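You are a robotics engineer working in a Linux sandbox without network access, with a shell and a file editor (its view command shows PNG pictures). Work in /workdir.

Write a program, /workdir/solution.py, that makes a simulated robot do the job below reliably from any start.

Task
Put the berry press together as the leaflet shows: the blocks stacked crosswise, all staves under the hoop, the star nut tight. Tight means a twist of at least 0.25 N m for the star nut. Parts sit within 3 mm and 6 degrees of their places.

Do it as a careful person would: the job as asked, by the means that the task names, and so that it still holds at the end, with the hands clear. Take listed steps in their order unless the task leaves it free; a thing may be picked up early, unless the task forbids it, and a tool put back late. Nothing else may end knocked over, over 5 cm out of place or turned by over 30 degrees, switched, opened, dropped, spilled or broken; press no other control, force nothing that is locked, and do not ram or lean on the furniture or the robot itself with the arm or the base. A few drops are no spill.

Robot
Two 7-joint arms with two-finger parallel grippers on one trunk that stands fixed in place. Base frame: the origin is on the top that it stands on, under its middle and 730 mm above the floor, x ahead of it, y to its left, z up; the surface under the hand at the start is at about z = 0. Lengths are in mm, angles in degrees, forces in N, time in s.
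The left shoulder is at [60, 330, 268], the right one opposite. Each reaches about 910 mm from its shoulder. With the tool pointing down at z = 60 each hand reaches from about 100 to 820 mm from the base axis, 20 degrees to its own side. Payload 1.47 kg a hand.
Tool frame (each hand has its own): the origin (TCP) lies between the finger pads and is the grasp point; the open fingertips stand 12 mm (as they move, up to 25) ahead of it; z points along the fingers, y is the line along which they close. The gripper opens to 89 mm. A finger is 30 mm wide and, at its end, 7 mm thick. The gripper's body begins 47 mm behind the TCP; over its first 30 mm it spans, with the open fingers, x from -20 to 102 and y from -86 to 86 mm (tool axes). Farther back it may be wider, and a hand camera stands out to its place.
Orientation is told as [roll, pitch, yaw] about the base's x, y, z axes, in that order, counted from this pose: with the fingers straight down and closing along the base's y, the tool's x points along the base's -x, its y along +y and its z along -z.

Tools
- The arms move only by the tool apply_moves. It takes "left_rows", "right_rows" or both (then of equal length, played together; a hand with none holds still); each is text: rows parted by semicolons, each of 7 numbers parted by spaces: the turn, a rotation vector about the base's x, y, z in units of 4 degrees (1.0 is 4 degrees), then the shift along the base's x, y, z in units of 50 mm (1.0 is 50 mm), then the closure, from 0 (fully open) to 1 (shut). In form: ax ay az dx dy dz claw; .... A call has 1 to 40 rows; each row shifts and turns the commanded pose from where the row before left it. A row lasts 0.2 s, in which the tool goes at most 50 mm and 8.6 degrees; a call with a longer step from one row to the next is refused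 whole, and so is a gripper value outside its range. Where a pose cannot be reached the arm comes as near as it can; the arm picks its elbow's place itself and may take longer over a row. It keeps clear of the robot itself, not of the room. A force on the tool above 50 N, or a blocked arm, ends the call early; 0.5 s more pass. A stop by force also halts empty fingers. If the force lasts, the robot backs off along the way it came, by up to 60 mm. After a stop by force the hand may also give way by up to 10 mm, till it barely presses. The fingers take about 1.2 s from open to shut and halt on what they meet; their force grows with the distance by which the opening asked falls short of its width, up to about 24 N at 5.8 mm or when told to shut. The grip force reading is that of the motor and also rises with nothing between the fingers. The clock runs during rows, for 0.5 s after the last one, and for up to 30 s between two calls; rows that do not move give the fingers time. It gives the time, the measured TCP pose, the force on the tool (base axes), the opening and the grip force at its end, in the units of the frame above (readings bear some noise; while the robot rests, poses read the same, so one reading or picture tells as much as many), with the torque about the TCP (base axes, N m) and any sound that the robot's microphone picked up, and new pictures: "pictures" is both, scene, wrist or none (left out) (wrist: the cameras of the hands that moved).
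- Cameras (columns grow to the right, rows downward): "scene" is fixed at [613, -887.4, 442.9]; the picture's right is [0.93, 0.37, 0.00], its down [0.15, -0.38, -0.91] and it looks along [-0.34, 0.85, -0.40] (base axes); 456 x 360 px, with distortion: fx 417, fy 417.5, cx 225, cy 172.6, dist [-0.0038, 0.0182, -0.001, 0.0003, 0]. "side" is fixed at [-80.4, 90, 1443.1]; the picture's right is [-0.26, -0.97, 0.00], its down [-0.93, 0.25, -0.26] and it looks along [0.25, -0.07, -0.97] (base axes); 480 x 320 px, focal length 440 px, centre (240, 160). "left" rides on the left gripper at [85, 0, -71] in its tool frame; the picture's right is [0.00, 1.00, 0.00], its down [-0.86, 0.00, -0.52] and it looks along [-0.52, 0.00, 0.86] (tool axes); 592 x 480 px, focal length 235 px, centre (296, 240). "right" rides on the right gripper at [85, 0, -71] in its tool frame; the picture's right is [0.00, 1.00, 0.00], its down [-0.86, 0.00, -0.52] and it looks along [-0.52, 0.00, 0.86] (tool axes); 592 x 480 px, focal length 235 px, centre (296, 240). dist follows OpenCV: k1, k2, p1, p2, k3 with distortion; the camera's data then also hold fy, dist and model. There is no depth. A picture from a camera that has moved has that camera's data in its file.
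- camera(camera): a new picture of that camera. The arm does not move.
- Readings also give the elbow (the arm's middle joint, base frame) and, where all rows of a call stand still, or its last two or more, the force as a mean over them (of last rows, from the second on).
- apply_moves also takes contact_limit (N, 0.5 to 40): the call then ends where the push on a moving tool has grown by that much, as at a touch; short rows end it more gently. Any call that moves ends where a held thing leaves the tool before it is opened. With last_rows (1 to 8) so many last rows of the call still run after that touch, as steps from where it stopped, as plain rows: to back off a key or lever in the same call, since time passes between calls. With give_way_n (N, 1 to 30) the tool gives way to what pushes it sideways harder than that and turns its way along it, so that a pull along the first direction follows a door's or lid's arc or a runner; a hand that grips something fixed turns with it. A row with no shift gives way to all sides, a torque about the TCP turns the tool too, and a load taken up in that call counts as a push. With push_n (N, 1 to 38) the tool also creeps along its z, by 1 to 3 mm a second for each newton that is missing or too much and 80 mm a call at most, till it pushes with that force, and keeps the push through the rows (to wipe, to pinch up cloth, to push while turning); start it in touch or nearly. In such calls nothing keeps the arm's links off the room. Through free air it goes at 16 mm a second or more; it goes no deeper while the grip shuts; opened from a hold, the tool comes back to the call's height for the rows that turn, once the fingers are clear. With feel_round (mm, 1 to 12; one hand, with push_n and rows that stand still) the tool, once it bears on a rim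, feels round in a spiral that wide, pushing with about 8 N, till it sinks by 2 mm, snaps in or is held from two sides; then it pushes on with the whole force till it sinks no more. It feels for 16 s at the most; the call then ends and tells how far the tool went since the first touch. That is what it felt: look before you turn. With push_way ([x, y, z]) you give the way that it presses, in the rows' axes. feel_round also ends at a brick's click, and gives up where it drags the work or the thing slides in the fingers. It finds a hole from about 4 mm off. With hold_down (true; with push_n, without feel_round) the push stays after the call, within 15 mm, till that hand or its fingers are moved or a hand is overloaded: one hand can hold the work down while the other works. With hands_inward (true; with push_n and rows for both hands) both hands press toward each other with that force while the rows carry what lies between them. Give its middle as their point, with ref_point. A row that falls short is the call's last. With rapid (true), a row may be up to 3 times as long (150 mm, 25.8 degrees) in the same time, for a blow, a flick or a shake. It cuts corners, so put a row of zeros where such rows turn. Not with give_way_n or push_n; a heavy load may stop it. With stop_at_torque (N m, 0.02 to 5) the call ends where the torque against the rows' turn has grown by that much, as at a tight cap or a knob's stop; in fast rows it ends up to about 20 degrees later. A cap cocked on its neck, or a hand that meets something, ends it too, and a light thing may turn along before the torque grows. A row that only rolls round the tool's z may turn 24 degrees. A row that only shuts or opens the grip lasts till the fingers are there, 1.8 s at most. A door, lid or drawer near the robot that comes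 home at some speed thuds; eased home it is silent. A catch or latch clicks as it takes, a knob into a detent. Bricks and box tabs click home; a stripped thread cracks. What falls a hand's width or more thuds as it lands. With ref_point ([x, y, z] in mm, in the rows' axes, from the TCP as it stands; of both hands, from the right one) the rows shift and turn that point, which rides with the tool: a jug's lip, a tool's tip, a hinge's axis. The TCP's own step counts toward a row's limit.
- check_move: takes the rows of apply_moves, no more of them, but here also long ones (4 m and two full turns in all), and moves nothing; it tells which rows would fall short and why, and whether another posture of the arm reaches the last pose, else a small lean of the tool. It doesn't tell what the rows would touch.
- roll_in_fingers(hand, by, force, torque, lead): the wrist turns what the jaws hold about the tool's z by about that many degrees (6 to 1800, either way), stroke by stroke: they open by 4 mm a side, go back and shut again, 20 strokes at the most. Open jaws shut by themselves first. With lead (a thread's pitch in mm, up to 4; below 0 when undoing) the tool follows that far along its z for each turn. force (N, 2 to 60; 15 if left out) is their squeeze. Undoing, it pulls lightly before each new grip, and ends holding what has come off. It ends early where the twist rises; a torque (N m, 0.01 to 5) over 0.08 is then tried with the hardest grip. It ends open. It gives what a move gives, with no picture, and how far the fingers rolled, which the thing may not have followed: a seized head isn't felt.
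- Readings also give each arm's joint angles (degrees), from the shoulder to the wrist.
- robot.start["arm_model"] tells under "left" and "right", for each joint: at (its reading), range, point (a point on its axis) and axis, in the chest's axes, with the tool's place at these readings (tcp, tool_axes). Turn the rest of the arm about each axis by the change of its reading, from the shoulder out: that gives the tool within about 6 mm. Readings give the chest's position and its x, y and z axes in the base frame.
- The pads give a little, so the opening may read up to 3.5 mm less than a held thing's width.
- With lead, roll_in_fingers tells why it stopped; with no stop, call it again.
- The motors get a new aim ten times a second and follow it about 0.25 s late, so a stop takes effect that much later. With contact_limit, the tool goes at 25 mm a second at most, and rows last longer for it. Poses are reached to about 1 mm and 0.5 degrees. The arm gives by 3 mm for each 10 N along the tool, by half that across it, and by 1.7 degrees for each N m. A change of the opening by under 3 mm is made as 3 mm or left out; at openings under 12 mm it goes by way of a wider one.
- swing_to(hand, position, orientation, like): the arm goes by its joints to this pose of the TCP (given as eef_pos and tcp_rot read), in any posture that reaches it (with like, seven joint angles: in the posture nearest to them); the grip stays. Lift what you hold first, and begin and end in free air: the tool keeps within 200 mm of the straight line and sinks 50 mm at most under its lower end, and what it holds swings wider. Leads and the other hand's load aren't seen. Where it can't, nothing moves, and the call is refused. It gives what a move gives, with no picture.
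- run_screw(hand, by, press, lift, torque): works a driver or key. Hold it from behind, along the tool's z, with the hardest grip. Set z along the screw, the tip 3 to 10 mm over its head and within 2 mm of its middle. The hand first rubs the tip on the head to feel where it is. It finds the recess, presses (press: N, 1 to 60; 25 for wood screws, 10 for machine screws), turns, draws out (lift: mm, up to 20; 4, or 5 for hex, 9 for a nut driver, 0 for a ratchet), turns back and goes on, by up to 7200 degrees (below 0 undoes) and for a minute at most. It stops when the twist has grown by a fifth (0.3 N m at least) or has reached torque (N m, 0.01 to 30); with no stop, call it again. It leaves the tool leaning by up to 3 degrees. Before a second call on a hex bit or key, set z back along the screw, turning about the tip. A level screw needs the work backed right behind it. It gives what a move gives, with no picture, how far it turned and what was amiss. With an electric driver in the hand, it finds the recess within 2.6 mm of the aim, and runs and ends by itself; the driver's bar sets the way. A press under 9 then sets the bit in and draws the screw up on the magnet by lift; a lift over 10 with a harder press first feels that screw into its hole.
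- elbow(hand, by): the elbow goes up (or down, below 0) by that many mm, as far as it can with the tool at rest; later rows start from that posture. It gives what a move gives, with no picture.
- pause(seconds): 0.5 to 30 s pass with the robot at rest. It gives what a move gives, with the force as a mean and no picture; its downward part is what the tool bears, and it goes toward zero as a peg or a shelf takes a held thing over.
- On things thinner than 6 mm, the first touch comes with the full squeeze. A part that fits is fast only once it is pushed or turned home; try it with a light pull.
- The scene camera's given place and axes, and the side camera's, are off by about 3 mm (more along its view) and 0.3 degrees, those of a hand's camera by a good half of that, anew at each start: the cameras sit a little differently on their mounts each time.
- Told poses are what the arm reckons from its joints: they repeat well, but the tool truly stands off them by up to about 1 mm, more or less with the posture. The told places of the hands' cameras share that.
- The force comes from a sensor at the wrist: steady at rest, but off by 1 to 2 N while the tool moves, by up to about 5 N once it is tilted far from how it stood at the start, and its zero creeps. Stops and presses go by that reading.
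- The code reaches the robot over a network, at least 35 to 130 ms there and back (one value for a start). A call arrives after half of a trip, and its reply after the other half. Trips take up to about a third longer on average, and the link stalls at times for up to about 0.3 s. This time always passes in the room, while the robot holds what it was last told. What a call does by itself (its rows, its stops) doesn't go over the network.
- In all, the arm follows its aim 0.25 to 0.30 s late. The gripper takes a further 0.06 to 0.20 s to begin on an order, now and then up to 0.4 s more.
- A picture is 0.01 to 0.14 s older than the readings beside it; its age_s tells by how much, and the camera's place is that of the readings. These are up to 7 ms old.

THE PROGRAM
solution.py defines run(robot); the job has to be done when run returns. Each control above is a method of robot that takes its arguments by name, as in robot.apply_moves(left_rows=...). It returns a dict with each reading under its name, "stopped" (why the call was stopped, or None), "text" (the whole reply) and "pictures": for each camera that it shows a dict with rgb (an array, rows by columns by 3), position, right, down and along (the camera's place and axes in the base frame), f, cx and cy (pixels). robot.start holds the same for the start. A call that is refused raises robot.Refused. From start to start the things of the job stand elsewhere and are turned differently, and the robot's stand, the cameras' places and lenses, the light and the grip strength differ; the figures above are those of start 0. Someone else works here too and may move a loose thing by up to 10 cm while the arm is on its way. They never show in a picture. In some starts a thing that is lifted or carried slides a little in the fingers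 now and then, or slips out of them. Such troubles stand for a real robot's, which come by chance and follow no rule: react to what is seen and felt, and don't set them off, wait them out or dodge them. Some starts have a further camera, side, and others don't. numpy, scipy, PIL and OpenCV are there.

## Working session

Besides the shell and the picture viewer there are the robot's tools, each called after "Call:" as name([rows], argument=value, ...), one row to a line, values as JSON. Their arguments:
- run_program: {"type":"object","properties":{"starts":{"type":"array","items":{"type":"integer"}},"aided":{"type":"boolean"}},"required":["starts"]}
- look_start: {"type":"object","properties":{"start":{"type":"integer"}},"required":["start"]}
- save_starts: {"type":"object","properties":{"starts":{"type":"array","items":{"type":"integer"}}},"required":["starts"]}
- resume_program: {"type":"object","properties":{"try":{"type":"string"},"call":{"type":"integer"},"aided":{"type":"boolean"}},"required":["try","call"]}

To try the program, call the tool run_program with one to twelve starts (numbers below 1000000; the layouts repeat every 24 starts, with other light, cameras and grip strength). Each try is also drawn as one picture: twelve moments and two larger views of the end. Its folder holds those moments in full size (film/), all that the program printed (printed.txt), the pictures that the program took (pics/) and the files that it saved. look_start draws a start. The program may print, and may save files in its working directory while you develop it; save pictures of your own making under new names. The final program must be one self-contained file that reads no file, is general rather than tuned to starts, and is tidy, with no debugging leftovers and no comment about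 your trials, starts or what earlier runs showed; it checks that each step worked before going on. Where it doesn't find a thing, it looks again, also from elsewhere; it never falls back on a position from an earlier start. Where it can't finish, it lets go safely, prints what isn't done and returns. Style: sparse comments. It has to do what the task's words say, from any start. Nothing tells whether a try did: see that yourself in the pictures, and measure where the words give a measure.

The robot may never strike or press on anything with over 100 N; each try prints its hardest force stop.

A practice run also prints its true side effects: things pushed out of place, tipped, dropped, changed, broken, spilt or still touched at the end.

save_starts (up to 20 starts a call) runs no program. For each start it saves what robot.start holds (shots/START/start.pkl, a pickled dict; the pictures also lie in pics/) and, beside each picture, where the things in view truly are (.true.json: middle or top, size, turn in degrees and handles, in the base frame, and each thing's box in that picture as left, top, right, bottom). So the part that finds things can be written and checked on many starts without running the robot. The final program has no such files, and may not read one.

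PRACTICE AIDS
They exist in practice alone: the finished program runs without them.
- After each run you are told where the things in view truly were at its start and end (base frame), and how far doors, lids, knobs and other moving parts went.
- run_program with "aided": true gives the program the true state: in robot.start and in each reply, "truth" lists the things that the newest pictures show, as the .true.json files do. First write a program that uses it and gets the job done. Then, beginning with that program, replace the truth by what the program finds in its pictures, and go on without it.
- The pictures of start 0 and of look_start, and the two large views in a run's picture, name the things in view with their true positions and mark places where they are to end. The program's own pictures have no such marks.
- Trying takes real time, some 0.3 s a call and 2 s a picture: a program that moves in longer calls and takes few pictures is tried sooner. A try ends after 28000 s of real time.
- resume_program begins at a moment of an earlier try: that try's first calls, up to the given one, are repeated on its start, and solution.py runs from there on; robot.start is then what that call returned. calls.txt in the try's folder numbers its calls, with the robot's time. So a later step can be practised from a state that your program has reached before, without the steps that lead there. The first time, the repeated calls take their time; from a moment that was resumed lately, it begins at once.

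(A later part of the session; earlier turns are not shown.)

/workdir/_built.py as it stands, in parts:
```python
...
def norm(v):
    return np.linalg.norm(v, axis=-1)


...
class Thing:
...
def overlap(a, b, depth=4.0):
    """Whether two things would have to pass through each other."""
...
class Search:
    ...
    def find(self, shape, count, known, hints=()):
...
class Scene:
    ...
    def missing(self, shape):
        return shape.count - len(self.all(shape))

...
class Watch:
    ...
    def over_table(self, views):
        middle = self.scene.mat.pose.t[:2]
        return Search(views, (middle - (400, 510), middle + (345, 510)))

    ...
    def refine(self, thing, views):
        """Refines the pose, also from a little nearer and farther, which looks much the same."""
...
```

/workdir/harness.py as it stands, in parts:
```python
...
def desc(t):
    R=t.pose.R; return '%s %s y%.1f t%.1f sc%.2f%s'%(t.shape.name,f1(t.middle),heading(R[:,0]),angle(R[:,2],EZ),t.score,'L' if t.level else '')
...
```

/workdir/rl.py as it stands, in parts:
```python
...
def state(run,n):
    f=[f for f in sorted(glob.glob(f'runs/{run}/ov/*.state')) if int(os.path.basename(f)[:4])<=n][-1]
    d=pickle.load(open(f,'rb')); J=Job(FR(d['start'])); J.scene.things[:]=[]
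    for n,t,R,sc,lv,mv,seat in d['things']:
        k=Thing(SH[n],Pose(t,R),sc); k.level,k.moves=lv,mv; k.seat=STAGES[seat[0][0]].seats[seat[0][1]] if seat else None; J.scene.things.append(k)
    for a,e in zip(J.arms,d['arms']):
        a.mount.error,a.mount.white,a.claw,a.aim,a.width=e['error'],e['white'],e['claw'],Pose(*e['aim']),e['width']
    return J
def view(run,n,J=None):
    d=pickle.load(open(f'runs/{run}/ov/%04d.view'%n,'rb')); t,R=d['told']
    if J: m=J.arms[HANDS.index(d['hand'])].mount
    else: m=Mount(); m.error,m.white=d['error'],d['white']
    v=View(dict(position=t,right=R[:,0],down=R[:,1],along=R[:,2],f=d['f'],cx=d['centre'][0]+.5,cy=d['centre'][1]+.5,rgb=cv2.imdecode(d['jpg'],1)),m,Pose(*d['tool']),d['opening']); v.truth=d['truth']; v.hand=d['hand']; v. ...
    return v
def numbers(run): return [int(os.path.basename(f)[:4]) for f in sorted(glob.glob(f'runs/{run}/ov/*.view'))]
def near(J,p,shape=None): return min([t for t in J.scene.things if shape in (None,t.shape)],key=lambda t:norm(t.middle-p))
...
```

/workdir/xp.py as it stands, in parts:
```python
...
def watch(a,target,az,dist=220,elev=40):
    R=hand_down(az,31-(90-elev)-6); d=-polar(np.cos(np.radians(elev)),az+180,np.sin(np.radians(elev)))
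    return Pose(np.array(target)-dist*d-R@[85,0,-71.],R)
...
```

```bash
cd /workdir && ./lg 054_start126 745 760 all | cut -c1-250; ./lg 054_start126 950 1110 | cut -c1-250 | grep -v "VIEW" | head -60; ./lg 054_start126 1500 1600 | cut -c1-250 | head -40; ls runs/054_start126 runs/054_start126/ov | head -60
```

```text
 745  1225 1665       . apply r (375.2 -218.8 193.8) (0.3 59.6 -89.8) F (0.2 -0.8 -1.0) op 42.9 j7 -138 
 746  1226 1666       . apply r (375.3 -218.7 193.6) (0.2 59.7 -89.3) F (0.2 -0.8 -1.1) op 33.9 j7 -138 
 747  1230 1669       . swing r (375.1 -195.1 271.2) (-0.1 0.1 -180.0) F (0.1 -0.9 -1.1) op 33.9 j7 23 
 750  1235 1674       . apply r (374.7 -195.5 161.0) (-0.1 0.0 -180.0) F (0.3 -1.0 -1.2) op 33.9 j7 23 
 751  1235 1674    refine stave (376.1 -195.3 57.9) y177.7 t0.0 sc0.60L moved (1.1 0.0 0.0) 2.1  
 752  1239 1677       . apply r (376.3 -194.6 111.2) (-0.1 0.1 177.8) F (0.2 -1.1 -1.0) op 33.9 j7 25 
 753  1240 1681       . apply r (376.3 -194.6 111.2) (-0.1 0.1 177.8) F (0.0 -1.0 -0.9) op 12.0 j7 25 
 754  1243 1686       . apply r (375.6 -195.1 272.3) (-0.1 0.1 177.8) F (0.3 -1.1 -1.5) op 12.0 j7 25 
 755  1245 1690       . swing r (345.3 34.8 276.6) (0.4 -0.7 -164.8) F (-4.0 1.6 -1.7) op 0.0 j7 37 stopped (right hand): the held thing left the tool
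 755  1245 1690    SOUND ['thud']
 755  1245 1690 TROUBLE the right arm was stopped on its way
 756  1246 1693       . apply r (349.4 30.5 278.2) (0.6 -0.4 -165.6) F (0.1 -1.0 -1.3) op 0.0 j7 37 
 756  1246 1693 FIND ([array([348.91,  29.8 , 224.92])],) 0
 757  1248 1702       . swing r (269.3 -470.0 350.3) (0.0 0.0 80.1) F (0.1 -0.9 -1.1) op 0.0 j7 66 
 759  1251 1705       . apply l (268.9 409.2 224.3) (0.1 35.0 0.2) F (0.9 0.8 -0.4) op 24.0 j7 156 
 760  1253 1706       . apply l (268.7 409.4 224.0) (0.0 35.0 0.2) F (0.9 0.7 -0.3) op 88.8 j7 156 
 954  1447 1924 SURVEY  ['(0.0 -1.2 -0.2 -1.6 0.9 1.9)', '(0.0 -0.2 2.6 0.7 -0.0 0.3)'] missing [('stave', 1)]
 954  1447 1924 PLAN failed staves could not make out or take hold of: a part
 954  1447 1924 TROUBLE could not make out or take hold of: a part
 954  1447 1924 FIND ([],) 1
1028  1518 1996 SURVEY  ['(0.0 -1.2 -0.2 -1.6 0.9 1.9)', '(0.0 -0.2 2.6 0.7 -0.0 0.3)'] missing []
1028  1518 1996      stave (470.8 -156.5 36.2) y-179.7 t107.2 sc0.56 
1028  1518 1996 PLAN staves 0.2s stave (470.8 -156.5 36.2) y-179.7 t107.2 sc0.56 right ASIDE to (375.5 -185.7 57.9) gap 16.5 10.5 cost 1.6 3.0 9.3 w 31 op 53 43 tilt 12 60
1034  1536 2012    refine stave (470.7 -156.7 36.2) y0.5 t72.9 sc0.61 moved (-0.1 -0.2 -0.0) 0.3  
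1037  1543 2018 TROUBLE could not make out or take hold of: stave
1037  1543 2018 FIND ([array([ 470.69, -156.73,   36.16])],) 2
1090  1604 2090   GONE ['stave (470.7 -156.7 36.2) y0.5 t72.9 sc0.61']
1106  1629 2114 AUDIT 5
1106  1629 2116    refine stave (275.7 24.6 86.2) y92.5 t0.1 sc0.47L moved (-0.1 0.1 -0.0) 0.5  True
1106  1629 2116    refine stave (288.0 -13.0 86.3) y126.6 t0.1 sc0.50L moved (-0.1 0.0 -0.1) 0.1  True
1106  1629 2116    refine stave (391.2 -12.5 85.9) y-125.5 t0.0 sc0.57L moved (0.0 -0.1 -0.1) 0.0  True
1106  1629 2116    refine stave (391.4 63.0 86.2) y125.7 t0.1 sc0.52L moved (0.0 -0.0 -0.1) 0.3  True
1106  1629 2116    refine stave (359.7 -35.9 86.1) y-163.0 t0.0 sc0.56L moved (-0.0 -0.1 -0.1) 0.2  True
1106  1629 2116    refine stave (319.7 -35.9 86.1) y163.1 t0.1 sc0.53L moved (0.0 -0.0 -0.1) 0.0  True
1106  1629 2116    refine stave (288.6 62.5 86.0) y-125.6 t0.1 sc0.49L moved (-0.0 -0.0 -0.1) 0.2  True
1106  1629 2116    refine stave (359.5 85.7 86.0) y161.9 t0.1 sc0.49L moved (0.0 -0.0 -0.1) 0.0  True
1106  1629 2116    refine stave (403.7 24.7 85.8) y-90.7 t0.0 sc0.38L moved (0.0 0.0 -0.1) 0.1  True
1506  2023 2495 SURVEY  ['(0.0 -1.2 -0.2 -1.6 0.9 1.9)', '(0.0 -0.2 2.6 0.7 -0.0 0.3)'] missing []
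1506  2023 2495      stave (470.2 -155.8 41.5) y179.4 t76.5 sc0.52 
1506  2023 2495 PLAN staves 0.4s stave (470.2 -155.8 41.5) y179.4 t76.5 sc0.52 right ASIDE to (375.5 -185.7 57.9) gap 17.5 30.0 cost 3.8 3.0 8.8 w 31 op 53 43 tilt 17 60
1512  2040 2505    refine stave (470.9 -164.0 41.4) y178.9 t76.5 sc0.48 moved (0.7 -8.2 -0.1) 0.6  
1515  2047 2510 TROUBLE could not make out or take hold of: stave
1515  2047 2510 FIND ([array([ 470.89, -163.99,   41.39])],) 2
1568  2103 2558   GONE ['stave (470.9 -164.0 41.4) y178.9 t76.5 sc0.48']
1584  2129 2584 AUDIT 5
1584  2129 2586    refine stave (275.5 24.7 86.1) y92.9 t0.1 sc0.48L moved (-0.0 0.1 -0.1) 0.6  True
1584  2129 2586    refine stave (288.1 -12.9 86.1) y125.7 t0.1 sc0.56L moved (0.1 -0.1 -0.1) 0.1  True
1584  2129 2586    refine stave (391.1 -12.5 85.8) y-125.6 t0.0 sc0.60L moved (0.0 -0.0 -0.1) 0.3  True
1584  2129 2586    refine stave (391.2 63.0 86.0) y125.9 t0.1 sc0.51L moved (-0.1 -0.1 -0.1) 0.5  True
1584  2129 2586    refine stave (359.4 -35.8 86.0) y-162.9 t0.0 sc0.56L moved (-0.1 -0.0 -0.1) 0.4  True
1584  2129 2586    refine stave (319.5 -35.8 86.0) y163.4 t0.1 sc0.57L moved (0.0 0.1 -0.1) 0.5  True
1584  2129 2586    refine stave (288.5 62.6 85.8) y-125.5 t0.1 sc0.49L moved (0.1 0.0 -0.1) 0.1  True
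1584  2129 2586    refine stave (359.4 85.6 85.9) y162.0 t0.1 sc0.48L moved (0.1 -0.1 -0.0) 0.1  True
1584  2129 2586    refine stave (403.6 24.7 85.6) y-90.8 t0.0 sc0.40L moved (-0.0 0.1 -0.0) 0.0  True
1584  2129 2586 SURVEY  ['(0.0 -1.2 -0.2 -1.6 0.9 1.9)', '(0.0 -0.2 2.6 0.7 -0.0 0.3)'] missing []
1584  2129 2586      stave (408.8 -91.9 35.6) y-152.1 t63.0 sc0.73 
1584  2129 2587 PLAN staves 0.5s stave (408.8 -91.9 35.6) y-152.1 t63.0 sc0.73 right ASIDE to (375.5 -185.7 57.9) gap 9.3 12.6 cost 2.5 4.0 8.9 w 31 op 53 43 tilt 3 60
1591  2144 2598    refine stave (409.2 -92.9 35.8) y-152.7 t63.0 sc0.70 moved (0.3 -1.0 0.1) 0.6  
1598  2155 2615    load stave (375.9 -186.7 218.5) y-90.1 t0.2 sc0.57 in hand (-0.0 0.9 -0.2) (0.0 -0.0 0.1) 
1600  2162 2624    load stave (375.9 -186.0 69.8) y-90.2 t0.1 sc0.59 in hand (0.6 0.1 -0.1) (0.0 -0.0 -0.1) 
runs/054_start126:
aim.txt
built.py
calls.txt
film
film.png
log.txt
ov
pics
printed.txt
solution.py

runs/054_start126/ov:
0004.view
0007.view
0010.view
0013.view
0016.view
0019.view
0023.view
0026.view
0029.view
0032.view
0035.view
0038.view
0041.view
0045.view
0050.view
0053.view
0057.view
0060.view
0064.view
0068.view
0073.view
0076.view
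0080.view
0083.view
0086.view
0090.view
0093.view
0097.view
0100.view
0103.view
0103_plan.state
0108.view
0110.view
0110_refine.jpg
0116.view
0116_load.jpg
0118.view
0118_load.jpg
0125.view
0125_plan.state
0125_refine.jpg
0131.view
0133.view
0133_refine.jpg
0142.view
0142_load.jpg
0144.view
```

```bash
cd /workdir && cat src/e_search.py; cat rl.py
```

```text
# ---------------------------------------------------------------- finding things

def edge_lines(views, region, top):
    """Straight edges in space, from pairs of views and borne out by the others."""
    low, high = np.r_[region[0], -6], np.r_[region[1], top]
    eyes = np.array([view.pose.t for view in views])
    lines, owners = [], []
    for a, view in enumerate(views):
        rays = view.segments
        apart = norm(eyes - eyes[a])
        for b in [b for b in np.argsort(apart) if apart[b] > 40][:7]:
            other = views[b].segments
            planes = unit(np.cross(other[:, 0], other[:, 1]))
            depth = (planes @ (eyes[b] - eyes[a])) / (rays @ planes.T + 1e-9)
            height = eyes[a, 2] + depth * rays[:, :, 2:]
            crossing = np.abs(unit(np.cross(rays[:, 0], rays[:, 1])) @ planes.T) < 0.985
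            i, j = np.nonzero(((height > low[2]) & (height < top) & (depth > 0)).all(1) & crossing)
            ends = eyes[a] + depth[i, :, j][..., None] * rays[i]
            first, last = unit(other[j, 0]), unit(other[j, 1])
            place = np.einsum('nkj,nj->nk', unit(ends - eyes[b]) - first[:, None], last - first)
            place /= norm(last - first)[:, None] ** 2
            shared = np.minimum(place.max(1), 1) - np.maximum(place.min(1), 0)
            keep = (shared > 0.6 * np.maximum(np.ptp(place, axis=1), 1)) & ((ends > low) & (ends < high)).all((1, 2))
            keep &= norm(ends[:, 0] - ends[:, 1]) > 35
            lines.append(ends[keep])
            owners.append(a * 10000 + i[keep])
    lines, owners = np.concatenate(lines + [np.empty((0, 2, 3))]), np.concatenate(owners + [[]])
    way = lines[:, 1] - lines[:, 0]
    points = lines[:, :1] + np.linspace(0.08, 0.92, 8)[:, None] * way[:, None]
    total, seen = support(views, points.reshape(-1, 3), np.repeat(unit(way), 8, 0))
    score = total.reshape(-1, 8).sum(1) / (seen.reshape(-1, 8).sum(1) + 8)
    order = np.argsort(-score)
    order = order[np.sort(np.unique(owners[order], return_index=True)[1])]
    kept = np.empty((0, 2, 3))
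    for line in lines[order[score[order] > 0.3]]:
        if not (np.minimum(norm(kept - line).max(1), norm(kept - line[::-1]).max(1)) < 5).any():
            kept = np.r_[kept, [line]]
    return kept


def box_seeds(views, shape, lines, ceiling):
    """For each line, the best pose of a box that has it as a long edge."""
    long_axis = int(shape.half.argmax())
    axes = np.roll(np.eye(3), -long_axis, 1)
    length, wide, thick = shape.half @ axes
    lengths = norm(lines[:, 1] - lines[:, 0])
    t, R, owners = [], [], []
    for k in np.flatnonzero((lengths > 0.9 * length) & (lengths < 2.2 * length)):
        start, end = lines[k]
        d = unit(end - start)
        u = unit(np.cross(d, EZ if abs(d[2]) < 0.9 else EX))
        across = polar(1, np.arange(0, 360, 10)) @ np.array([u, np.cross(d, u), d])
        frames = np.stack([np.tile(d, (36, 1)), across, np.cross(d, across)], 2)
        middles = [(start + end) / 2] if lengths[k] > 2 * length - 8 else [start + d * length, end - d * length]
        for middle, side in itertools.product(middles, (-1, 1)):
            centres = middle + frames @ vec(0, wide, side * thick)
            lowest = centres[:, 2] - np.abs(frames[:, 2]) @ (length, wide, thick)
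            rests = (lowest > -6) & (lowest < ceiling)
            t.append(centres[rests])
            R.append(frames[rests] @ axes.T)
            owners.append(np.full(rests.sum(), k))
    if not t:
        return []
    t, R, owners = np.concatenate(t), np.concatenate(R), np.concatenate(owners)
    scores = rough_scores(views, shape, t, R, stride=5)
    order = np.argsort(-scores)
    order = order[np.sort(np.unique(owners[order], return_index=True)[1])]
    return [Thing(shape, Pose(t[k], R[k]), scores[k]) for k in order]


def board_seeds(views, lines):
    seeds = []
    for start, end in lines:
        uphill = unit(end - start) * np.sign(end[2] - start[2])
        if abs(90 - angle(uphill, EZ) - BOARD_SLOPE) < 6 and norm(end - start) > 60:
            R = turn(EZ, heading(uphill) - 90) @ turn(EX, BOARD_SLOPE)
            foot = start + uphill * (3 - start[2]) / uphill[2]
            seeds += [Pose(foot + R @ (BOARD.half * (side, 1, -1)), R) for side in (-1, 1)]
    scores = rough_scores(views, BOARD, np.array([p.t for p in seeds]), np.array([p.R for p in seeds]))
    return [Thing(BOARD, pose, score) for pose, score in zip(seeds, scores)]


class Planes:
    """Evidence for level edges at given heights, on a grid over a region."""

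    CELL, WAYS = 2.5, 8

    def __init__(self, views, region):
        self.views, self.maps = views, {}
        xs, ys = (np.arange(a, b, self.CELL) for a, b in zip(*region))
        self.grid = np.stack(np.broadcast_arrays(xs[:, None], ys, 0.0), -1)

    def at(self, z):
        if z not in self.maps:
            points = self.grid.reshape(-1, 3) + z * EZ
            ways = polar(1, np.arange(self.WAYS) * 180 / self.WAYS)
            sums = [support(self.views, points, np.tile(way, (len(points), 1))) for way in ways]
            self.maps[z] = np.reshape([total / (seen + 0.7) for total, seen in sums], (-1, *self.grid.shape[:2]))
        return self.maps[z]

    def seeds(self, shape, R, z, yaws, count):
        """The best poses of the shape, turned by R and then by each yaw, with its top outline at z."""
        points, tangents = shape.points @ R.T, shape.tangents @ R.T
        level = np.abs(tangents[:, 2]) < 0.1
        heights, numbers = np.unique(points[level, 2].round() + 1e-3, return_counts=True)
        top = heights[np.argmax(numbers + heights * 0.1)]
        pick = np.flatnonzero(level & (np.abs(points[:, 2] - top) < 3))
        pick = pick[::1 + len(pick) // 60]
        rim = int(norm(points[pick, :2]).max() / self.CELL) + 2
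        evidence = np.pad(self.at(z), ((0, 0), (rim, rim), (rim, rim)))
        rows, columns = self.grid.shape[:2]
        best, best_yaw = np.zeros((2, rows, columns), np.float32)
        for yaw in yaws:
            cells = np.rint(points[pick] @ turn(EZ, yaw).T / self.CELL).astype(int) + rim
            ways = np.rint((heading(tangents[pick].T) + yaw) * self.WAYS / 180).astype(int) % self.WAYS
            score = sum(evidence[k, i:i + rows, j:j + columns] for (i, j, _), k in zip(cells, ways)) / len(pick)
            best_yaw[score > best] = yaw
            best = np.maximum(best, score)
        i, j = np.nonzero((best == cv2.dilate(best, np.ones((7, 7)))) & (best > 0.15))
        peaks = [(i[k], j[k]) for k in np.argsort(-best[i, j])[:count]]
        return [Thing(shape, Pose(self.grid[peak] + (z - top) * EZ, turn(EZ, best_yaw[peak]) @ R), best[peak])
                for peak in peaks]


def usual_rests(shape):
    """Turn, height of the top outline and yaws to try, for the ways in which the shape usually lies."""
    upright, half_turn = np.eye(3), np.arange(0, 180, 7.5)
    return {PRESS: [(upright, 50, np.arange(0, 36, 6))],
            UNDERLAY: [(upright, 8, np.arange(-10, 11))],
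            RACK: [(upright, 26, np.arange(0, 180, 3))],
            STRAINER: [(upright, 8, [0])],
            DISC: [(upright, 16, [0]), (upright, 8, [0])],
            HOOP: [(upright, 26, [0]), (upright, 16, [0])],
            NUT: [(upright, 50, np.arange(0, 60, 10))],
            PLATE: [(upright, z, np.arange(0, 360, 7.5)) for z in (16, 26)],
            BLOCK: [(R, 26, half_turn) for R in (upright, turn(EX, 90))],
            STAVE: [(upright, 104, half_turn), (turn(EX, 90), 16, half_turn)]}[shape]


def odd_rests(shape):
    tilts = {NUT: (0, 75, 90, 180), STRAINER: (0, 15, 155), HOOP: (0, 15, 180), DISC: (0, 20, 90), PLATE: (0, 15)}
    rolls = (0, 30) if shape is NUT else (0,)
    return [turn(EY, tilt) @ turn(EZ, roll) for tilt in tilts.get(shape, ()) for roll in rolls]


def overlap(a, b, depth=4.0):
    """Whether two things would have to pass through each other."""
    if UNDERLAY in (a.shape, b.shape):
        return a.shape is b.shape
    if norm(a.middle - b.middle) > a.shape.radius + b.shape.radius:
        return False
    both_upright = abs(a.pose.R[2, 2] * b.pose.R[2, 2]) > 0.95
    if both_upright and {a.shape, b.shape} in ({RACK, STAVE}, {PRESS, STAVE}, {HOOP, STAVE}):
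        return False
    for first, second in ((a, b), (b, a)):
        points = second.pose.local(first.pose(first.shape.core))
        if any((box_distance(points - middle, half) < 3 - depth).any() for middle, half in second.shape.solids):
            return True
    return a.shape is b.shape and norm(a.middle - b.middle) < 9


def alike(a, b):
    return norm(a.middle - b.middle) < 7 and (np.abs(np.sum(a.pose.R * b.pose.R, 0)) > 0.95).all()


def polish(thing, views, others):
    """Tries the poses next to this one in which a box matches nearly as well."""
    k = int(thing.shape.half.argmax())
    along, wide, thick = np.roll(np.eye(3), -k, 0)
    rolls = [Pose(R=turn(along, by)) for by in (90, 25, -25)]
    shifts = [Pose(by * way) for by in (-5, 5) for way in (along, wide, thick)]
    for change in rolls + shifts:
        rival = Thing(thing.shape, thing.pose @ change)
        fit(rival, views, [o for o in others if o is not thing], spans=(5, 4, 3, 2, 2))
        if rival.score > thing.score + 0.01 and rival.skin[:, 2].min() > -5:
            thing.pose, thing.score = rival.pose, rival.score


class Search:
    """Looks for things in a region that these views show, where they rest about as high as one of the floors."""

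    def __init__(self, views, region, floors=(0,), convincing=None):
        self.views, self.region, self.floors, self.convincing = views, region, floors, convincing or {}
        self.planes, self.ceiling = Planes(views, region), max(floors) + 45

    def rests(self, thing):
        return thing.shape is UNDERLAY or -5 < thing.skin[:, 2].min() < self.ceiling

    def lines(self):
        return edge_lines(self.views, self.region, 290)

    def seeds(self, shape):
        if shape is BOARD:
            return board_seeds(self.views, self.lines)
        seeds = [seed for R, z, yaws in usual_rests(shape) for floor in self.floors
                 for seed in self.planes.seeds(shape, R, z + floor, yaws, 20 * shape.count)]
        if shape in (BLOCK, STAVE):
            low_lines = self.lines[self.lines[:, :, 2].max(1) < self.ceiling + 90]
            seeds += box_seeds(self.views, shape, low_lines, self.ceiling)
        return seeds

    def stray_seeds(self, shape, known, floor):
        """Poses, lying any way round, where edges of all directions gather that no known thing accounts for."""
        grid, width = self.planes.grid, 0.55 * shape.radius / Planes.CELL
        taken = np.concatenate([t.pose(t.shape.points) if t.shape is UNDERLAY else t.skin for t in known])
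        vacant = cKDTree(taken[:, :2]).query(grid[..., :2])[0] > (0 if floor else 10)
        busy = np.min([cv2.GaussianBlur(edges * vacant, (0, 0), width) for edges in self.planes.at(floor + 20)], 0)
        i, j = np.nonzero(busy == cv2.dilate(busy, np.ones((17, 17))))
        turns = np.array([turn(EZ, yaw) @ R for R in odd_rests(shape) for yaw in range(0, 360, 15)])
        centres = -turns @ shape.middle
        centres[:, 2] = floor + 4 - (turns[:, 2] @ shape.skin.T).min(1)
        steps = vec(*itertools.product(range(-16, 17, 4), range(-16, 17, 4), [0]))
        seeds = []
        for k in np.argsort(-busy[i, j])[:15]:
            spot = grid[i[k], j[k]]
            views = sorted((v for v in self.views if v.shows(spot[None])[0]), key=lambda v: norm(v.pose.t - spot))[:4]
            t, R = (spot + steps[:, None] + centres).reshape(-1, 3), np.tile(turns, (len(steps), 1, 1))
            scores = rough_scores(views, shape, t, R, 1 + len(shape.points) // 70)
            seeds += [Thing(shape, Pose(t[n], R[n]), scores[n]) for n in np.argsort(-scores)[:12]]
        return seeds

    def choose(self, seeds, count, known):
        """The best matches, count at the most, that leave room for the known things and each other."""
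        tried, found = [], []
        for seed in sorted(seeds, key=lambda thing: -thing.score):
            if len(tried) >= 10 + 12 * count or seed.score < 0.25:
                break
            crowd = [other for other in tried if norm(seed.middle - other.middle) < 20]
            novel = len(crowd) < 4 and not any(alike(seed, other) for other in crowd)
            if novel and not any(overlap(seed, other, 6) for other in known):
                tried.append(seed)
        for thing in tried:
            fit(thing, self.views, known, LEVEL if thing.shape in (PRESS, UNDERLAY) else ANY)
        tried = [t for t in tried if t.shape is BOARD or (t.pose.t[:2] == np.clip(t.pose.t[:2], *self.region)).all()]
        while len(found) < count:
            tried = [t for t in tried
                     if t.score > 0.2 and self.rests(t) and not any(overlap(t, other) for other in found[-1:] or known)]
            for thing in tried:
                if found and norm(thing.pose.t - found[-1].pose.t) < 150:
                    rate(thing, self.views, known + found)
            best = max(tried, key=lambda thing: thing.score, default=None)
            if best is not None and best.shape in (BLOCK, STAVE):
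                polish(best, self.views, known + found)
            if best is None or best.score < self.convincing.get(best.shape, best.shape.convincing):
                break
            found.append(best)
        return found

    def find(self, shape, count, known, hints=()):
        hinted = [Thing(shape, hint.pose, 1.0) for hint in hints if hint.shape is shape]
        found = self.choose(self.seeds(shape) + hinted, count, known)
        if len(found) < count and odd_rests(shape):
            seeds = [seed for floor in self.floors for seed in self.stray_seeds(shape, known + found, floor)]
            found += self.choose(seeds, count - len(found), known + found)
        return found
from vt import *
import glob,os
def f1(v): return '('+' '.join('%.1f'%x for x in np.ravel(v))+')'
class FR:
    def __init__(s,st): s.start=st
def state(run,n):
    f=[f for f in sorted(glob.glob(f'runs/{run}/ov/*.state')) if int(os.path.basename(f)[:4])<=n][-1]
    d=pickle.load(open(f,'rb')); J=Job(FR(d['start'])); J.scene.things[:]=[]
    for n,t,R,sc,lv,mv,seat in d['things']:
        k=Thing(SH[n],Pose(t,R),sc); k.level,k.moves=lv,mv; k.seat=STAGES[seat[0][0]].seats[seat[0][1]] if seat else None; J.scene.things.append(k)
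    for a,e in zip(J.arms,d['arms']):
        a.mount.error,a.mount.white,a.claw,a.aim,a.width=e['error'],e['white'],e['claw'],Pose(*e['aim']),e['width']
    return J
def view(run,n,J=None):
    d=pickle.load(open(f'runs/{run}/ov/%04d.view'%n,'rb')); t,R=d['told']
    if J: m=J.arms[HANDS.index(d['hand'])].mount
    else: m=Mount(); m.error,m.white=d['error'],d['white']
    v=View(dict(position=t,right=R[:,0],down=R[:,1],along=R[:,2],f=d['f'],cx=d['centre'][0]+.5,cy=d['centre'][1]+.5,rgb=cv2.imdecode(d['jpg'],1)),m,Pose(*d['tool']),d['opening']); v.truth=d['truth']; v.hand=d['hand']; v.n=n
    return v
def numbers(run): return [int(os.path.basename(f)[:4]) for f in sorted(glob.glob(f'runs/{run}/ov/*.view'))]
def near(J,p,shape=None): return min([t for t in J.scene.things if shape in (None,t.shape)],key=lambda t:norm(t.middle-p))
def scene_at(run,n):
    """job with the scene as it was at view n, and the view"""
    d=pickle.load(open(f'runs/{run}/ov/%04d.view'%n,'rb')); J=state(run,max(n,int(os.path.basename(sorted(glob.glob(f'runs/{run}/ov/*.state'))[0])[:4])))
    J.scene.things[:]=[]
    for nm,t,R,lv,seat in d['things']:
        k=Thing(SH[nm],Pose(t,R)); k.level=lv; k.seat=seat or None; J.scene.things.append(k)
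    v=view(run,n,J); arm=J.arms[HANDS.index(d['hand'])]; arm.pose=arm.aim=v.tool; arm.opening=d['opening']; arm.load=None
    if d['hold']:
        nm,t,R,TR=d['hold']; arm.hold=Pose(t,R); arm.load=near(J,(v.tool@arm.hold)(SH[nm].middle),SH[nm]); arm.load.pose=v.tool@arm.hold
        arm.taken=Way(Pose(R=TR),Grasp(Pose(),0),0)
    return J,arm,v
NAME={'round strainer':STRAINER,'half pressing plate':PLATE,'press block':BLOCK,'red thrust disc':DISC,'basket stave':STAVE}
def err(t,truth):
    L=[k for k in truth if NAME.get(k['name']) is t.shape]
    if not L: return None
    k=min(L,key=lambda k:norm(np.array(k['centre'])-t.middle)); e=t.middle-k['centre']
    return e if norm(e)<30 else None
```

```bash
cd /workdir && ls runs/054_start126/ov | grep "^103\|^151\|^159"; python3 - <<'E'
from rl import *
import cv2
ims=[cv2.imread(f) for f in sorted(glob.glob('runs/054_start126/ov/103*refine.jpg')+glob.glob('runs/054_start126/ov/159*refine.jpg'))]
print([i.shape for i in ims])
cv2.imwrite('/tmp/a.png',np.concatenate(ims,0))
v=view('054_start126',1034)
for k in v.truth: print(k['name'],k['centre'],k.get('turn'))
E
```

```text
1032.view
1034.view
1034_refine.jpg
1510.view
1512.view
1512_refine.jpg
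1591.view
1591_refine.jpg
1598.view
1598_load.jpg
[(960, 1184, 3), (960, 1184, 3)]
```

View /tmp/a.png

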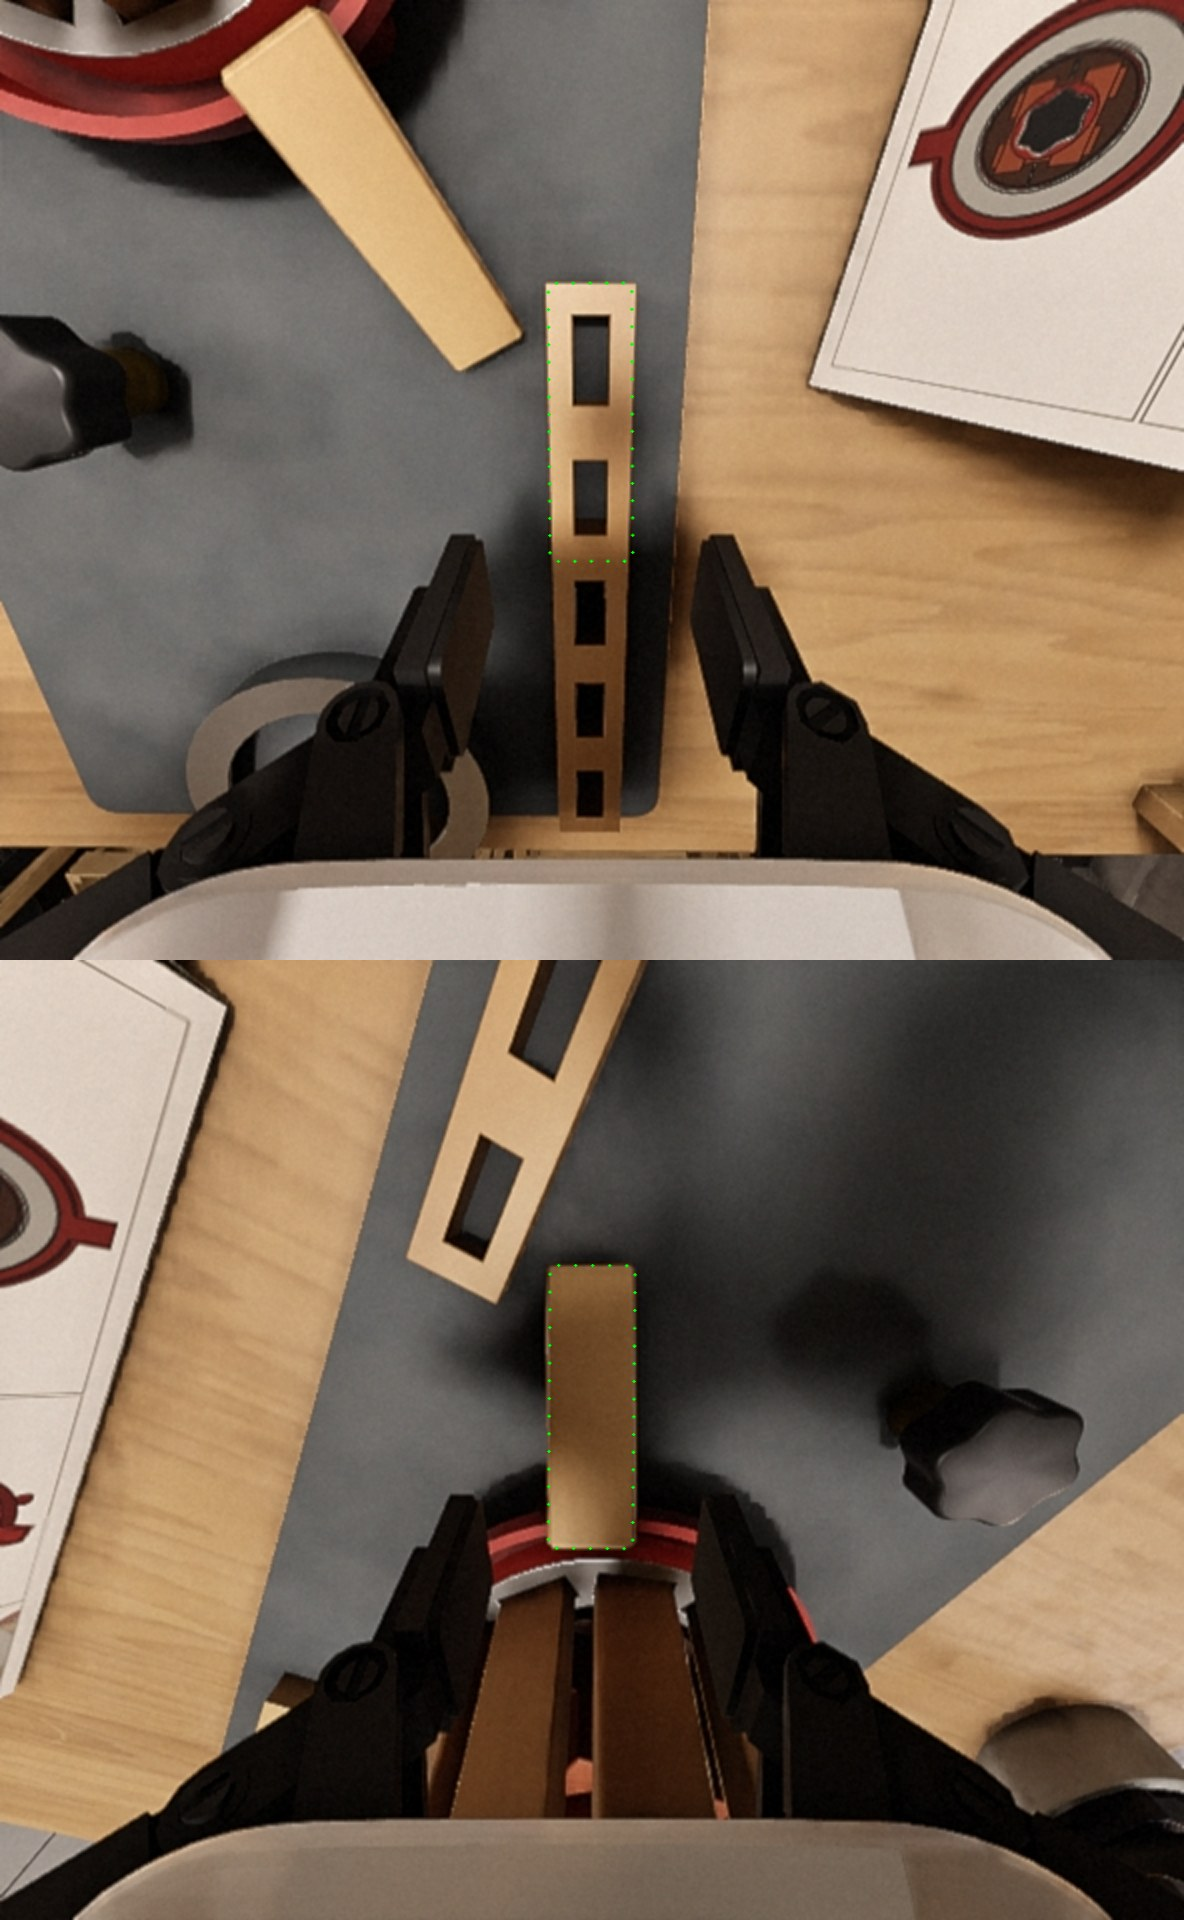

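```bash
cd /workdir && cat > /tmp/t126.py <<'E'
import sys; sys.path.insert(0,'/workdir')
from rl import *
run='054_start126'
J=state(run,954); sc=J.scene
print([ (t.shape.name) for t in sc.things if t.shape is STAVE and not t.seat], sc.missing(STAVE))
J2=state(run,1592); real=near(J2,vec(409,-92,35.6),STAVE); print(desc(real))
ns=numbers(run)
for a,b in ((756,831),(831,900),(756,954),(954,1028),(1037,1106)):
    views=[view(run,n,J) for n in ns if a<n<=b]
    th=Thing(STAVE,real.pose); fit(th,views,sc.things)
    print(a,b,len(views),'real fit',desc(th),[o.shape.name for o in sc.things if overlap(th,o)],[o.shape.name for o in sc.things if overlap(th,o,6)])
    S=J.watch.over_table(views)
    seeds=sorted(S.seeds(STAVE),key=lambda t:-t.score)
    for k,s in enumerate(seeds):
        if norm(s.middle-real.middle)<30: print('   seed',k,desc(s),[o.shape.name for o in sc.things if overlap(s,o,6)])
    print('   found',[desc(t) for t in S.find(STAVE,1,sc.things)])
E
python3 /tmp/t126.py
```

```text
[] 1
stave       [408.8 -91.9  35.6] yaw -152.1 tilt  63.0 sc 0.73
756 831 23 real fit stave       [409.1 -92.4  34.9] yaw -151.7 tilt  62.8 sc 0.78 ['base'] []
   seed 0 stave       [409.5 -92.5  34.2] yaw   28.6 tilt 117.4 sc 0.69 []
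   seed 1 stave       [409.2 -92.9  33.6] yaw -152.2 tilt  62.1 sc 0.68 []
   seed 3 stave       [407.7 -91.9  35.3] yaw -147.4 tilt  62.5 sc 0.67 []
   seed 4 stave       [407.8 -91.1  35. ] yaw -152.1 tilt  61.9 sc 0.67 []
   seed 5 stave       [407.8 -92.4  34.9] yaw -151.9 tilt  62.6 sc 0.67 []
   seed 6 stave       [409.8 -92.6  35.7] yaw   23.6 tilt 117.6 sc 0.66 []
   seed 7 stave       [408.7 -92.8  34.1] yaw -148.3 tilt  65.4 sc 0.66 ['base']
   seed 8 stave       [409.  -94.3  33.5] yaw -152.2 tilt  62.8 sc 0.66 []
   seed 9 stave       [410.  -94.7  32.2] yaw -152.1 tilt  62.7 sc 0.65 ['base']
   seed 10 stave       [408.9 -91.1  35.2] yaw   23.7 tilt 117.1 sc 0.65 ['base']
   seed 11 stave       [409.9 -94.   32. ] yaw   28.3 tilt 117.3 sc 0.65 ['base']
   seed 13 stave       [407.7 -90.4  35.1] yaw -152.6 tilt  62.9 sc 0.65 ['base']
   seed 16 stave       [410.4 -95.3  31.7] yaw   28.3 tilt 117.3 sc 0.64 ['base']
   seed 19 stave       [407.3 -90.9  36. ] yaw   29.7 tilt 119.4 sc 0.62 []
   seed 20 stave       [410.3 -96.4  31.7] yaw -147.5 tilt  62.6 sc 0.62 []
   seed 21 stave       [407.1 -90.   34.4] yaw -147.5 tilt  62.7 sc 0.61 []
   seed 24 stave       [408.1 -90.2  35.6] yaw   24.4 tilt 116.4 sc 0.61 ['base']
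   seed 25 stave       [408.2 -89.2  39.9] yaw -152.0 tilt  61.8 sc 0.59 []
   seed 26 stave       [412.3 -98.5  29.5] yaw   28.3 tilt 117.3 sc 0.57 []
   seed 27 stave       [405.7 -87.4  40.4] yaw   28.5 tilt 117.9 sc 0.56 []
   seed 31 stave       [406.4 -85.3  41. ] yaw   23.5 tilt 117.8 sc 0.55 []
   seed 143 stave       [401.5 -80.2  51.6] yaw -157.2 tilt  62.9 sc 0.44 []
   seed 196 stave       [410.3 -88.2  11. ] yaw   22.5 tilt  90.0 sc 0.41 []
   seed 694 stave       [399.1 -79.9  11.6] yaw -144.7 tilt  82.7 sc 0.32 []
   found []
831 900 22 real fit stave       [409.3 -92.6  35.1] yaw -151.3 tilt  62.3 sc 0.73 ['base'] []
   seed 0 stave       [409.4 -92.8  34.1] yaw -152.9 tilt  61.5 sc 0.70 []
   seed 1 stave       [408.3 -91.7  34.8] yaw -152.3 tilt  63.2 sc 0.69 ['base']
   seed 2 stave       [408.7 -92.9  32.5] yaw   28.4 tilt 117.4 sc 0.69 ['base']
   seed 3 stave       [410.7 -92.7  37.6] yaw -152.8 tilt  61.6 sc 0.65 []
   seed 4 stave       [409.1 -92.4  35.6] yaw -148.4 tilt  64.0 sc 0.65 []
   seed 5 stave       [407.  -89.6  35.8] yaw   27.8 tilt 118.0 sc 0.65 []
   seed 6 stave       [411.5 -96.8  31.6] yaw -152.9 tilt  61.5 sc 0.63 []
   seed 9 stave       [407.5 -88.9  36.7] yaw -152.8 tilt  61.6 sc 0.61 []
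   seed 13 stave       [409.5 -91.4  37.3] yaw -149.6 tilt  61.0 sc 0.60 []
   seed 14 stave       [410.9 -99.   31.9] yaw -152.6 tilt  61.6 sc 0.60 []
   seed 22 stave       [408.6 -88.6  40.1] yaw -152.8 tilt  61.4 sc 0.56 []
   seed 30 stave       [ 412.8 -100.7   29.1] yaw   27.8 tilt 118.0 sc 0.54 []
   seed 121 stave       [411.  -89.1  21.4] yaw -154.8 tilt 102.8 sc 0.44 ['base']
   seed 196 stave       [410.3 -88.2  11. ] yaw   22.5 tilt  90.0 sc 0.40 []
   seed 364 stave       [ 414.5 -110.5   19.4] yaw   30.4 tilt  88.5 sc 0.36 []
   found []
756 954 63 real fit stave       [409.2 -92.5  34.9] yaw -151.8 tilt  62.6 sc 0.79 ['base'] []
   seed 0 stave       [409.3 -92.4  33.8] yaw   28.7 tilt 116.9 sc 0.70 ['base']
   seed 1 stave       [409.1 -91.6  34.5] yaw -152.2 tilt  62.1 sc 0.69 []
   seed 2 stave       [409.5 -93.4  33. ] yaw -152.1 tilt  62.7 sc 0.69 ['base']
   seed 4 stave       [409.2 -93.2  32.5] yaw   28.2 tilt 117.6 sc 0.68 ['base']
   seed 5 stave       [408.5 -91.9  32.9] yaw   28.3 tilt 117.4 sc 0.67 ['base']
   seed 6 stave       [409.7 -94.2  31.6] yaw   28.4 tilt 117.1 sc 0.65 ['base']
   seed 7 stave       [407.7 -92.8  35.7] yaw -152.6 tilt  61.6 sc 0.65 []
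   seed 9 stave       [410.4 -95.3  31.7] yaw   28.3 tilt 117.3 sc 0.65 ['base']
   seed 10 stave       [407.7 -90.3  34.6] yaw -152.7 tilt  63.1 sc 0.65 ['base']
   seed 11 stave       [410.5 -94.4  31.4] yaw -152.1 tilt  62.7 sc 0.64 ['base']
   seed 12 stave       [408.8 -93.3  33.8] yaw -147.8 tilt  65.5 sc 0.64 ['base']
   seed 15 stave       [409.8 -95.4  32.4] yaw -147.4 tilt  62.6 sc 0.62 []
   seed 16 stave       [411.  -94.7  32. ] yaw   24.7 tilt 114.8 sc 0.61 ['base']
   seed 19 stave       [409.8 -96.8  33.2] yaw -153.1 tilt  61.4 sc 0.60 []
   seed 21 stave       [407.9 -89.4  35.2] yaw   24.8 tilt 117.8 sc 0.60 ['base']
   seed 22 stave       [408.8 -91.6  34.5] yaw   26.0 tilt 121.9 sc 0.59 []
   seed 23 stave       [409.  -95.8  31.2] yaw -152.7 tilt  61.6 sc 0.59 ['base']
   seed 24 stave       [407.6 -90.   35.8] yaw -148.8 tilt  64.3 sc 0.59 []
   seed 27 stave       [411.4 -96.   29.2] yaw -153.3 tilt  64.2 sc 0.59 []
   seed 31 stave       [406.1 -88.   36.9] yaw   27.9 tilt 116.6 sc 0.58 ['base']
   seed 40 stave       [407.1 -90.1  37.1] yaw   25.5 tilt 121.2 sc 0.56 []
   seed 43 stave       [412.3 -98.9  28.9] yaw   28.4 tilt 117.1 sc 0.56 []
   seed 47 stave       [409.6 -95.   37. ] yaw -144.7 tilt  58.8 sc 0.55 []
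   seed 55 stave       [405.6 -90.   34.7] yaw -152.9 tilt  61.5 sc 0.54 ['base']
   seed 59 stave       [410.  -90.5  40.9] yaw -149.8 tilt  59.8 sc 0.53 []
   seed 107 stave       [406.  -88.6  41.8] yaw -159.6 tilt  60.5 sc 0.48 []
   seed 173 stave       [400.3 -76.1  43.3] yaw -152.6 tilt  62.9 sc 0.45 ['base']
   seed 326 stave       [413.9 -87.3  24.3] yaw -164.2 tilt  74.1 sc 0.41 ['base']
   seed 417 stave       [410.3 -88.2  11. ] yaw   22.5 tilt  90.0 sc 0.39 []
   seed 953 stave       [399.  -81.7  10.4] yaw -145.2 tilt  83.3 sc 0.31 []
   found []
954 1028 24 real fit stave       [409.3 -92.4  34.9] yaw -151.5 tilt  62.5 sc 0.76 ['base'] []
   seed 0 stave       [408.8 -91.9  33.5] yaw -152.1 tilt  62.6 sc 0.70 ['base']
   seed 1 stave       [408.3 -92.   33.7] yaw   28.1 tilt 117.8 sc 0.70 ['base']
   seed 2 stave       [409.  -91.9  33.3] yaw   28.3 tilt 117.5 sc 0.69 ['base']
   seed 3 stave       [408.6 -92.   37.2] yaw -148.4 tilt  63.8 sc 0.68 []
   seed 4 stave       [410.5 -93.9  33. ] yaw -152.7 tilt  64.0 sc 0.68 ['base']
   seed 6 stave       [410.9 -96.6  31.2] yaw   28.0 tilt 117.9 sc 0.64 []
   seed 8 stave       [407.3 -89.9  37.5] yaw -152.6 tilt  61.2 sc 0.64 []
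   seed 9 stave       [408.5 -89.4  35.2] yaw -152.4 tilt  64.6 sc 0.63 ['base']
   seed 15 stave       [406.9 -90.1  37.4] yaw -147.1 tilt  60.5 sc 0.62 []
   seed 19 stave       [407.7 -88.7  33.5] yaw   24.4 tilt 114.5 sc 0.60 ['base']
   seed 23 stave       [411.8 -95.3  32.8] yaw -156.8 tilt  62.0 sc 0.59 ['base']
   seed 30 stave       [412.1 -99.2  31.6] yaw -153.4 tilt  61.0 sc 0.58 []
   seed 36 stave       [406.3 -85.4  38.7] yaw -152.1 tilt  62.2 sc 0.57 []
   seed 111 stave       [410.8 -88.1  21.4] yaw -154.0 tilt 100.9 sc 0.45 []
   seed 141 stave       [ 419.3 -105.8   26.2] yaw -158.0 tilt 113.7 sc 0.43 []
   seed 142 stave       [404.  -88.8  11.4] yaw   30.5 tilt  88.7 sc 0.43 []
   seed 184 stave       [ 419.  -106.4   25.9] yaw -157.9 tilt 111.3 sc 0.41 []
   seed 329 stave       [410.3 -88.2  11. ] yaw   22.5 tilt  90.0 sc 0.38 []
   found ['stave       [ 470.7 -156.5   36.6] yaw -179.7 tilt 107.5 sc 0.56']
1037 1106 21 real fit stave       [409.2 -92.3  34.7] yaw -152.2 tilt  62.8 sc 0.78 ['base'] []
   seed 1 stave       [408.8 -91.5  35. ] yaw   28.2 tilt 117.4 sc 0.60 []
   seed 2 stave       [409.6 -93.1  33.1] yaw   28.2 tilt 117.7 sc 0.60 ['base']
   seed 5 stave       [408.4 -93.2  34.2] yaw -151.9 tilt  62.4 sc 0.58 []
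   seed 6 stave       [408.2 -91.9  35.5] yaw -148.2 tilt  63.4 sc 0.57 []
   seed 7 stave       [410.  -90.8  36.8] yaw   28.0 tilt 118.0 sc 0.57 []
   seed 8 stave       [408.8 -91.3  35.1] yaw   24.0 tilt 119.2 sc 0.56 []
   seed 9 stave       [410.3 -94.6  30.7] yaw   28.2 tilt 117.4 sc 0.56 ['base']
   seed 15 stave       [410.8 -95.   29.2] yaw -152.4 tilt  62.5 sc 0.55 []
   seed 25 stave       [409.3 -94.1  32. ] yaw -147.7 tilt  63.6 sc 0.53 ['base']
   seed 27 stave       [409.6 -92.9  29.8] yaw -152.2 tilt  63.4 sc 0.53 ['base']
   seed 32 stave       [410.4 -93.5  31.4] yaw   23.9 tilt 116.7 sc 0.52 ['base']
   seed 73 stave       [412.3 -97.9  26.8] yaw -153.0 tilt  65.7 sc 0.48 []
   found []
```

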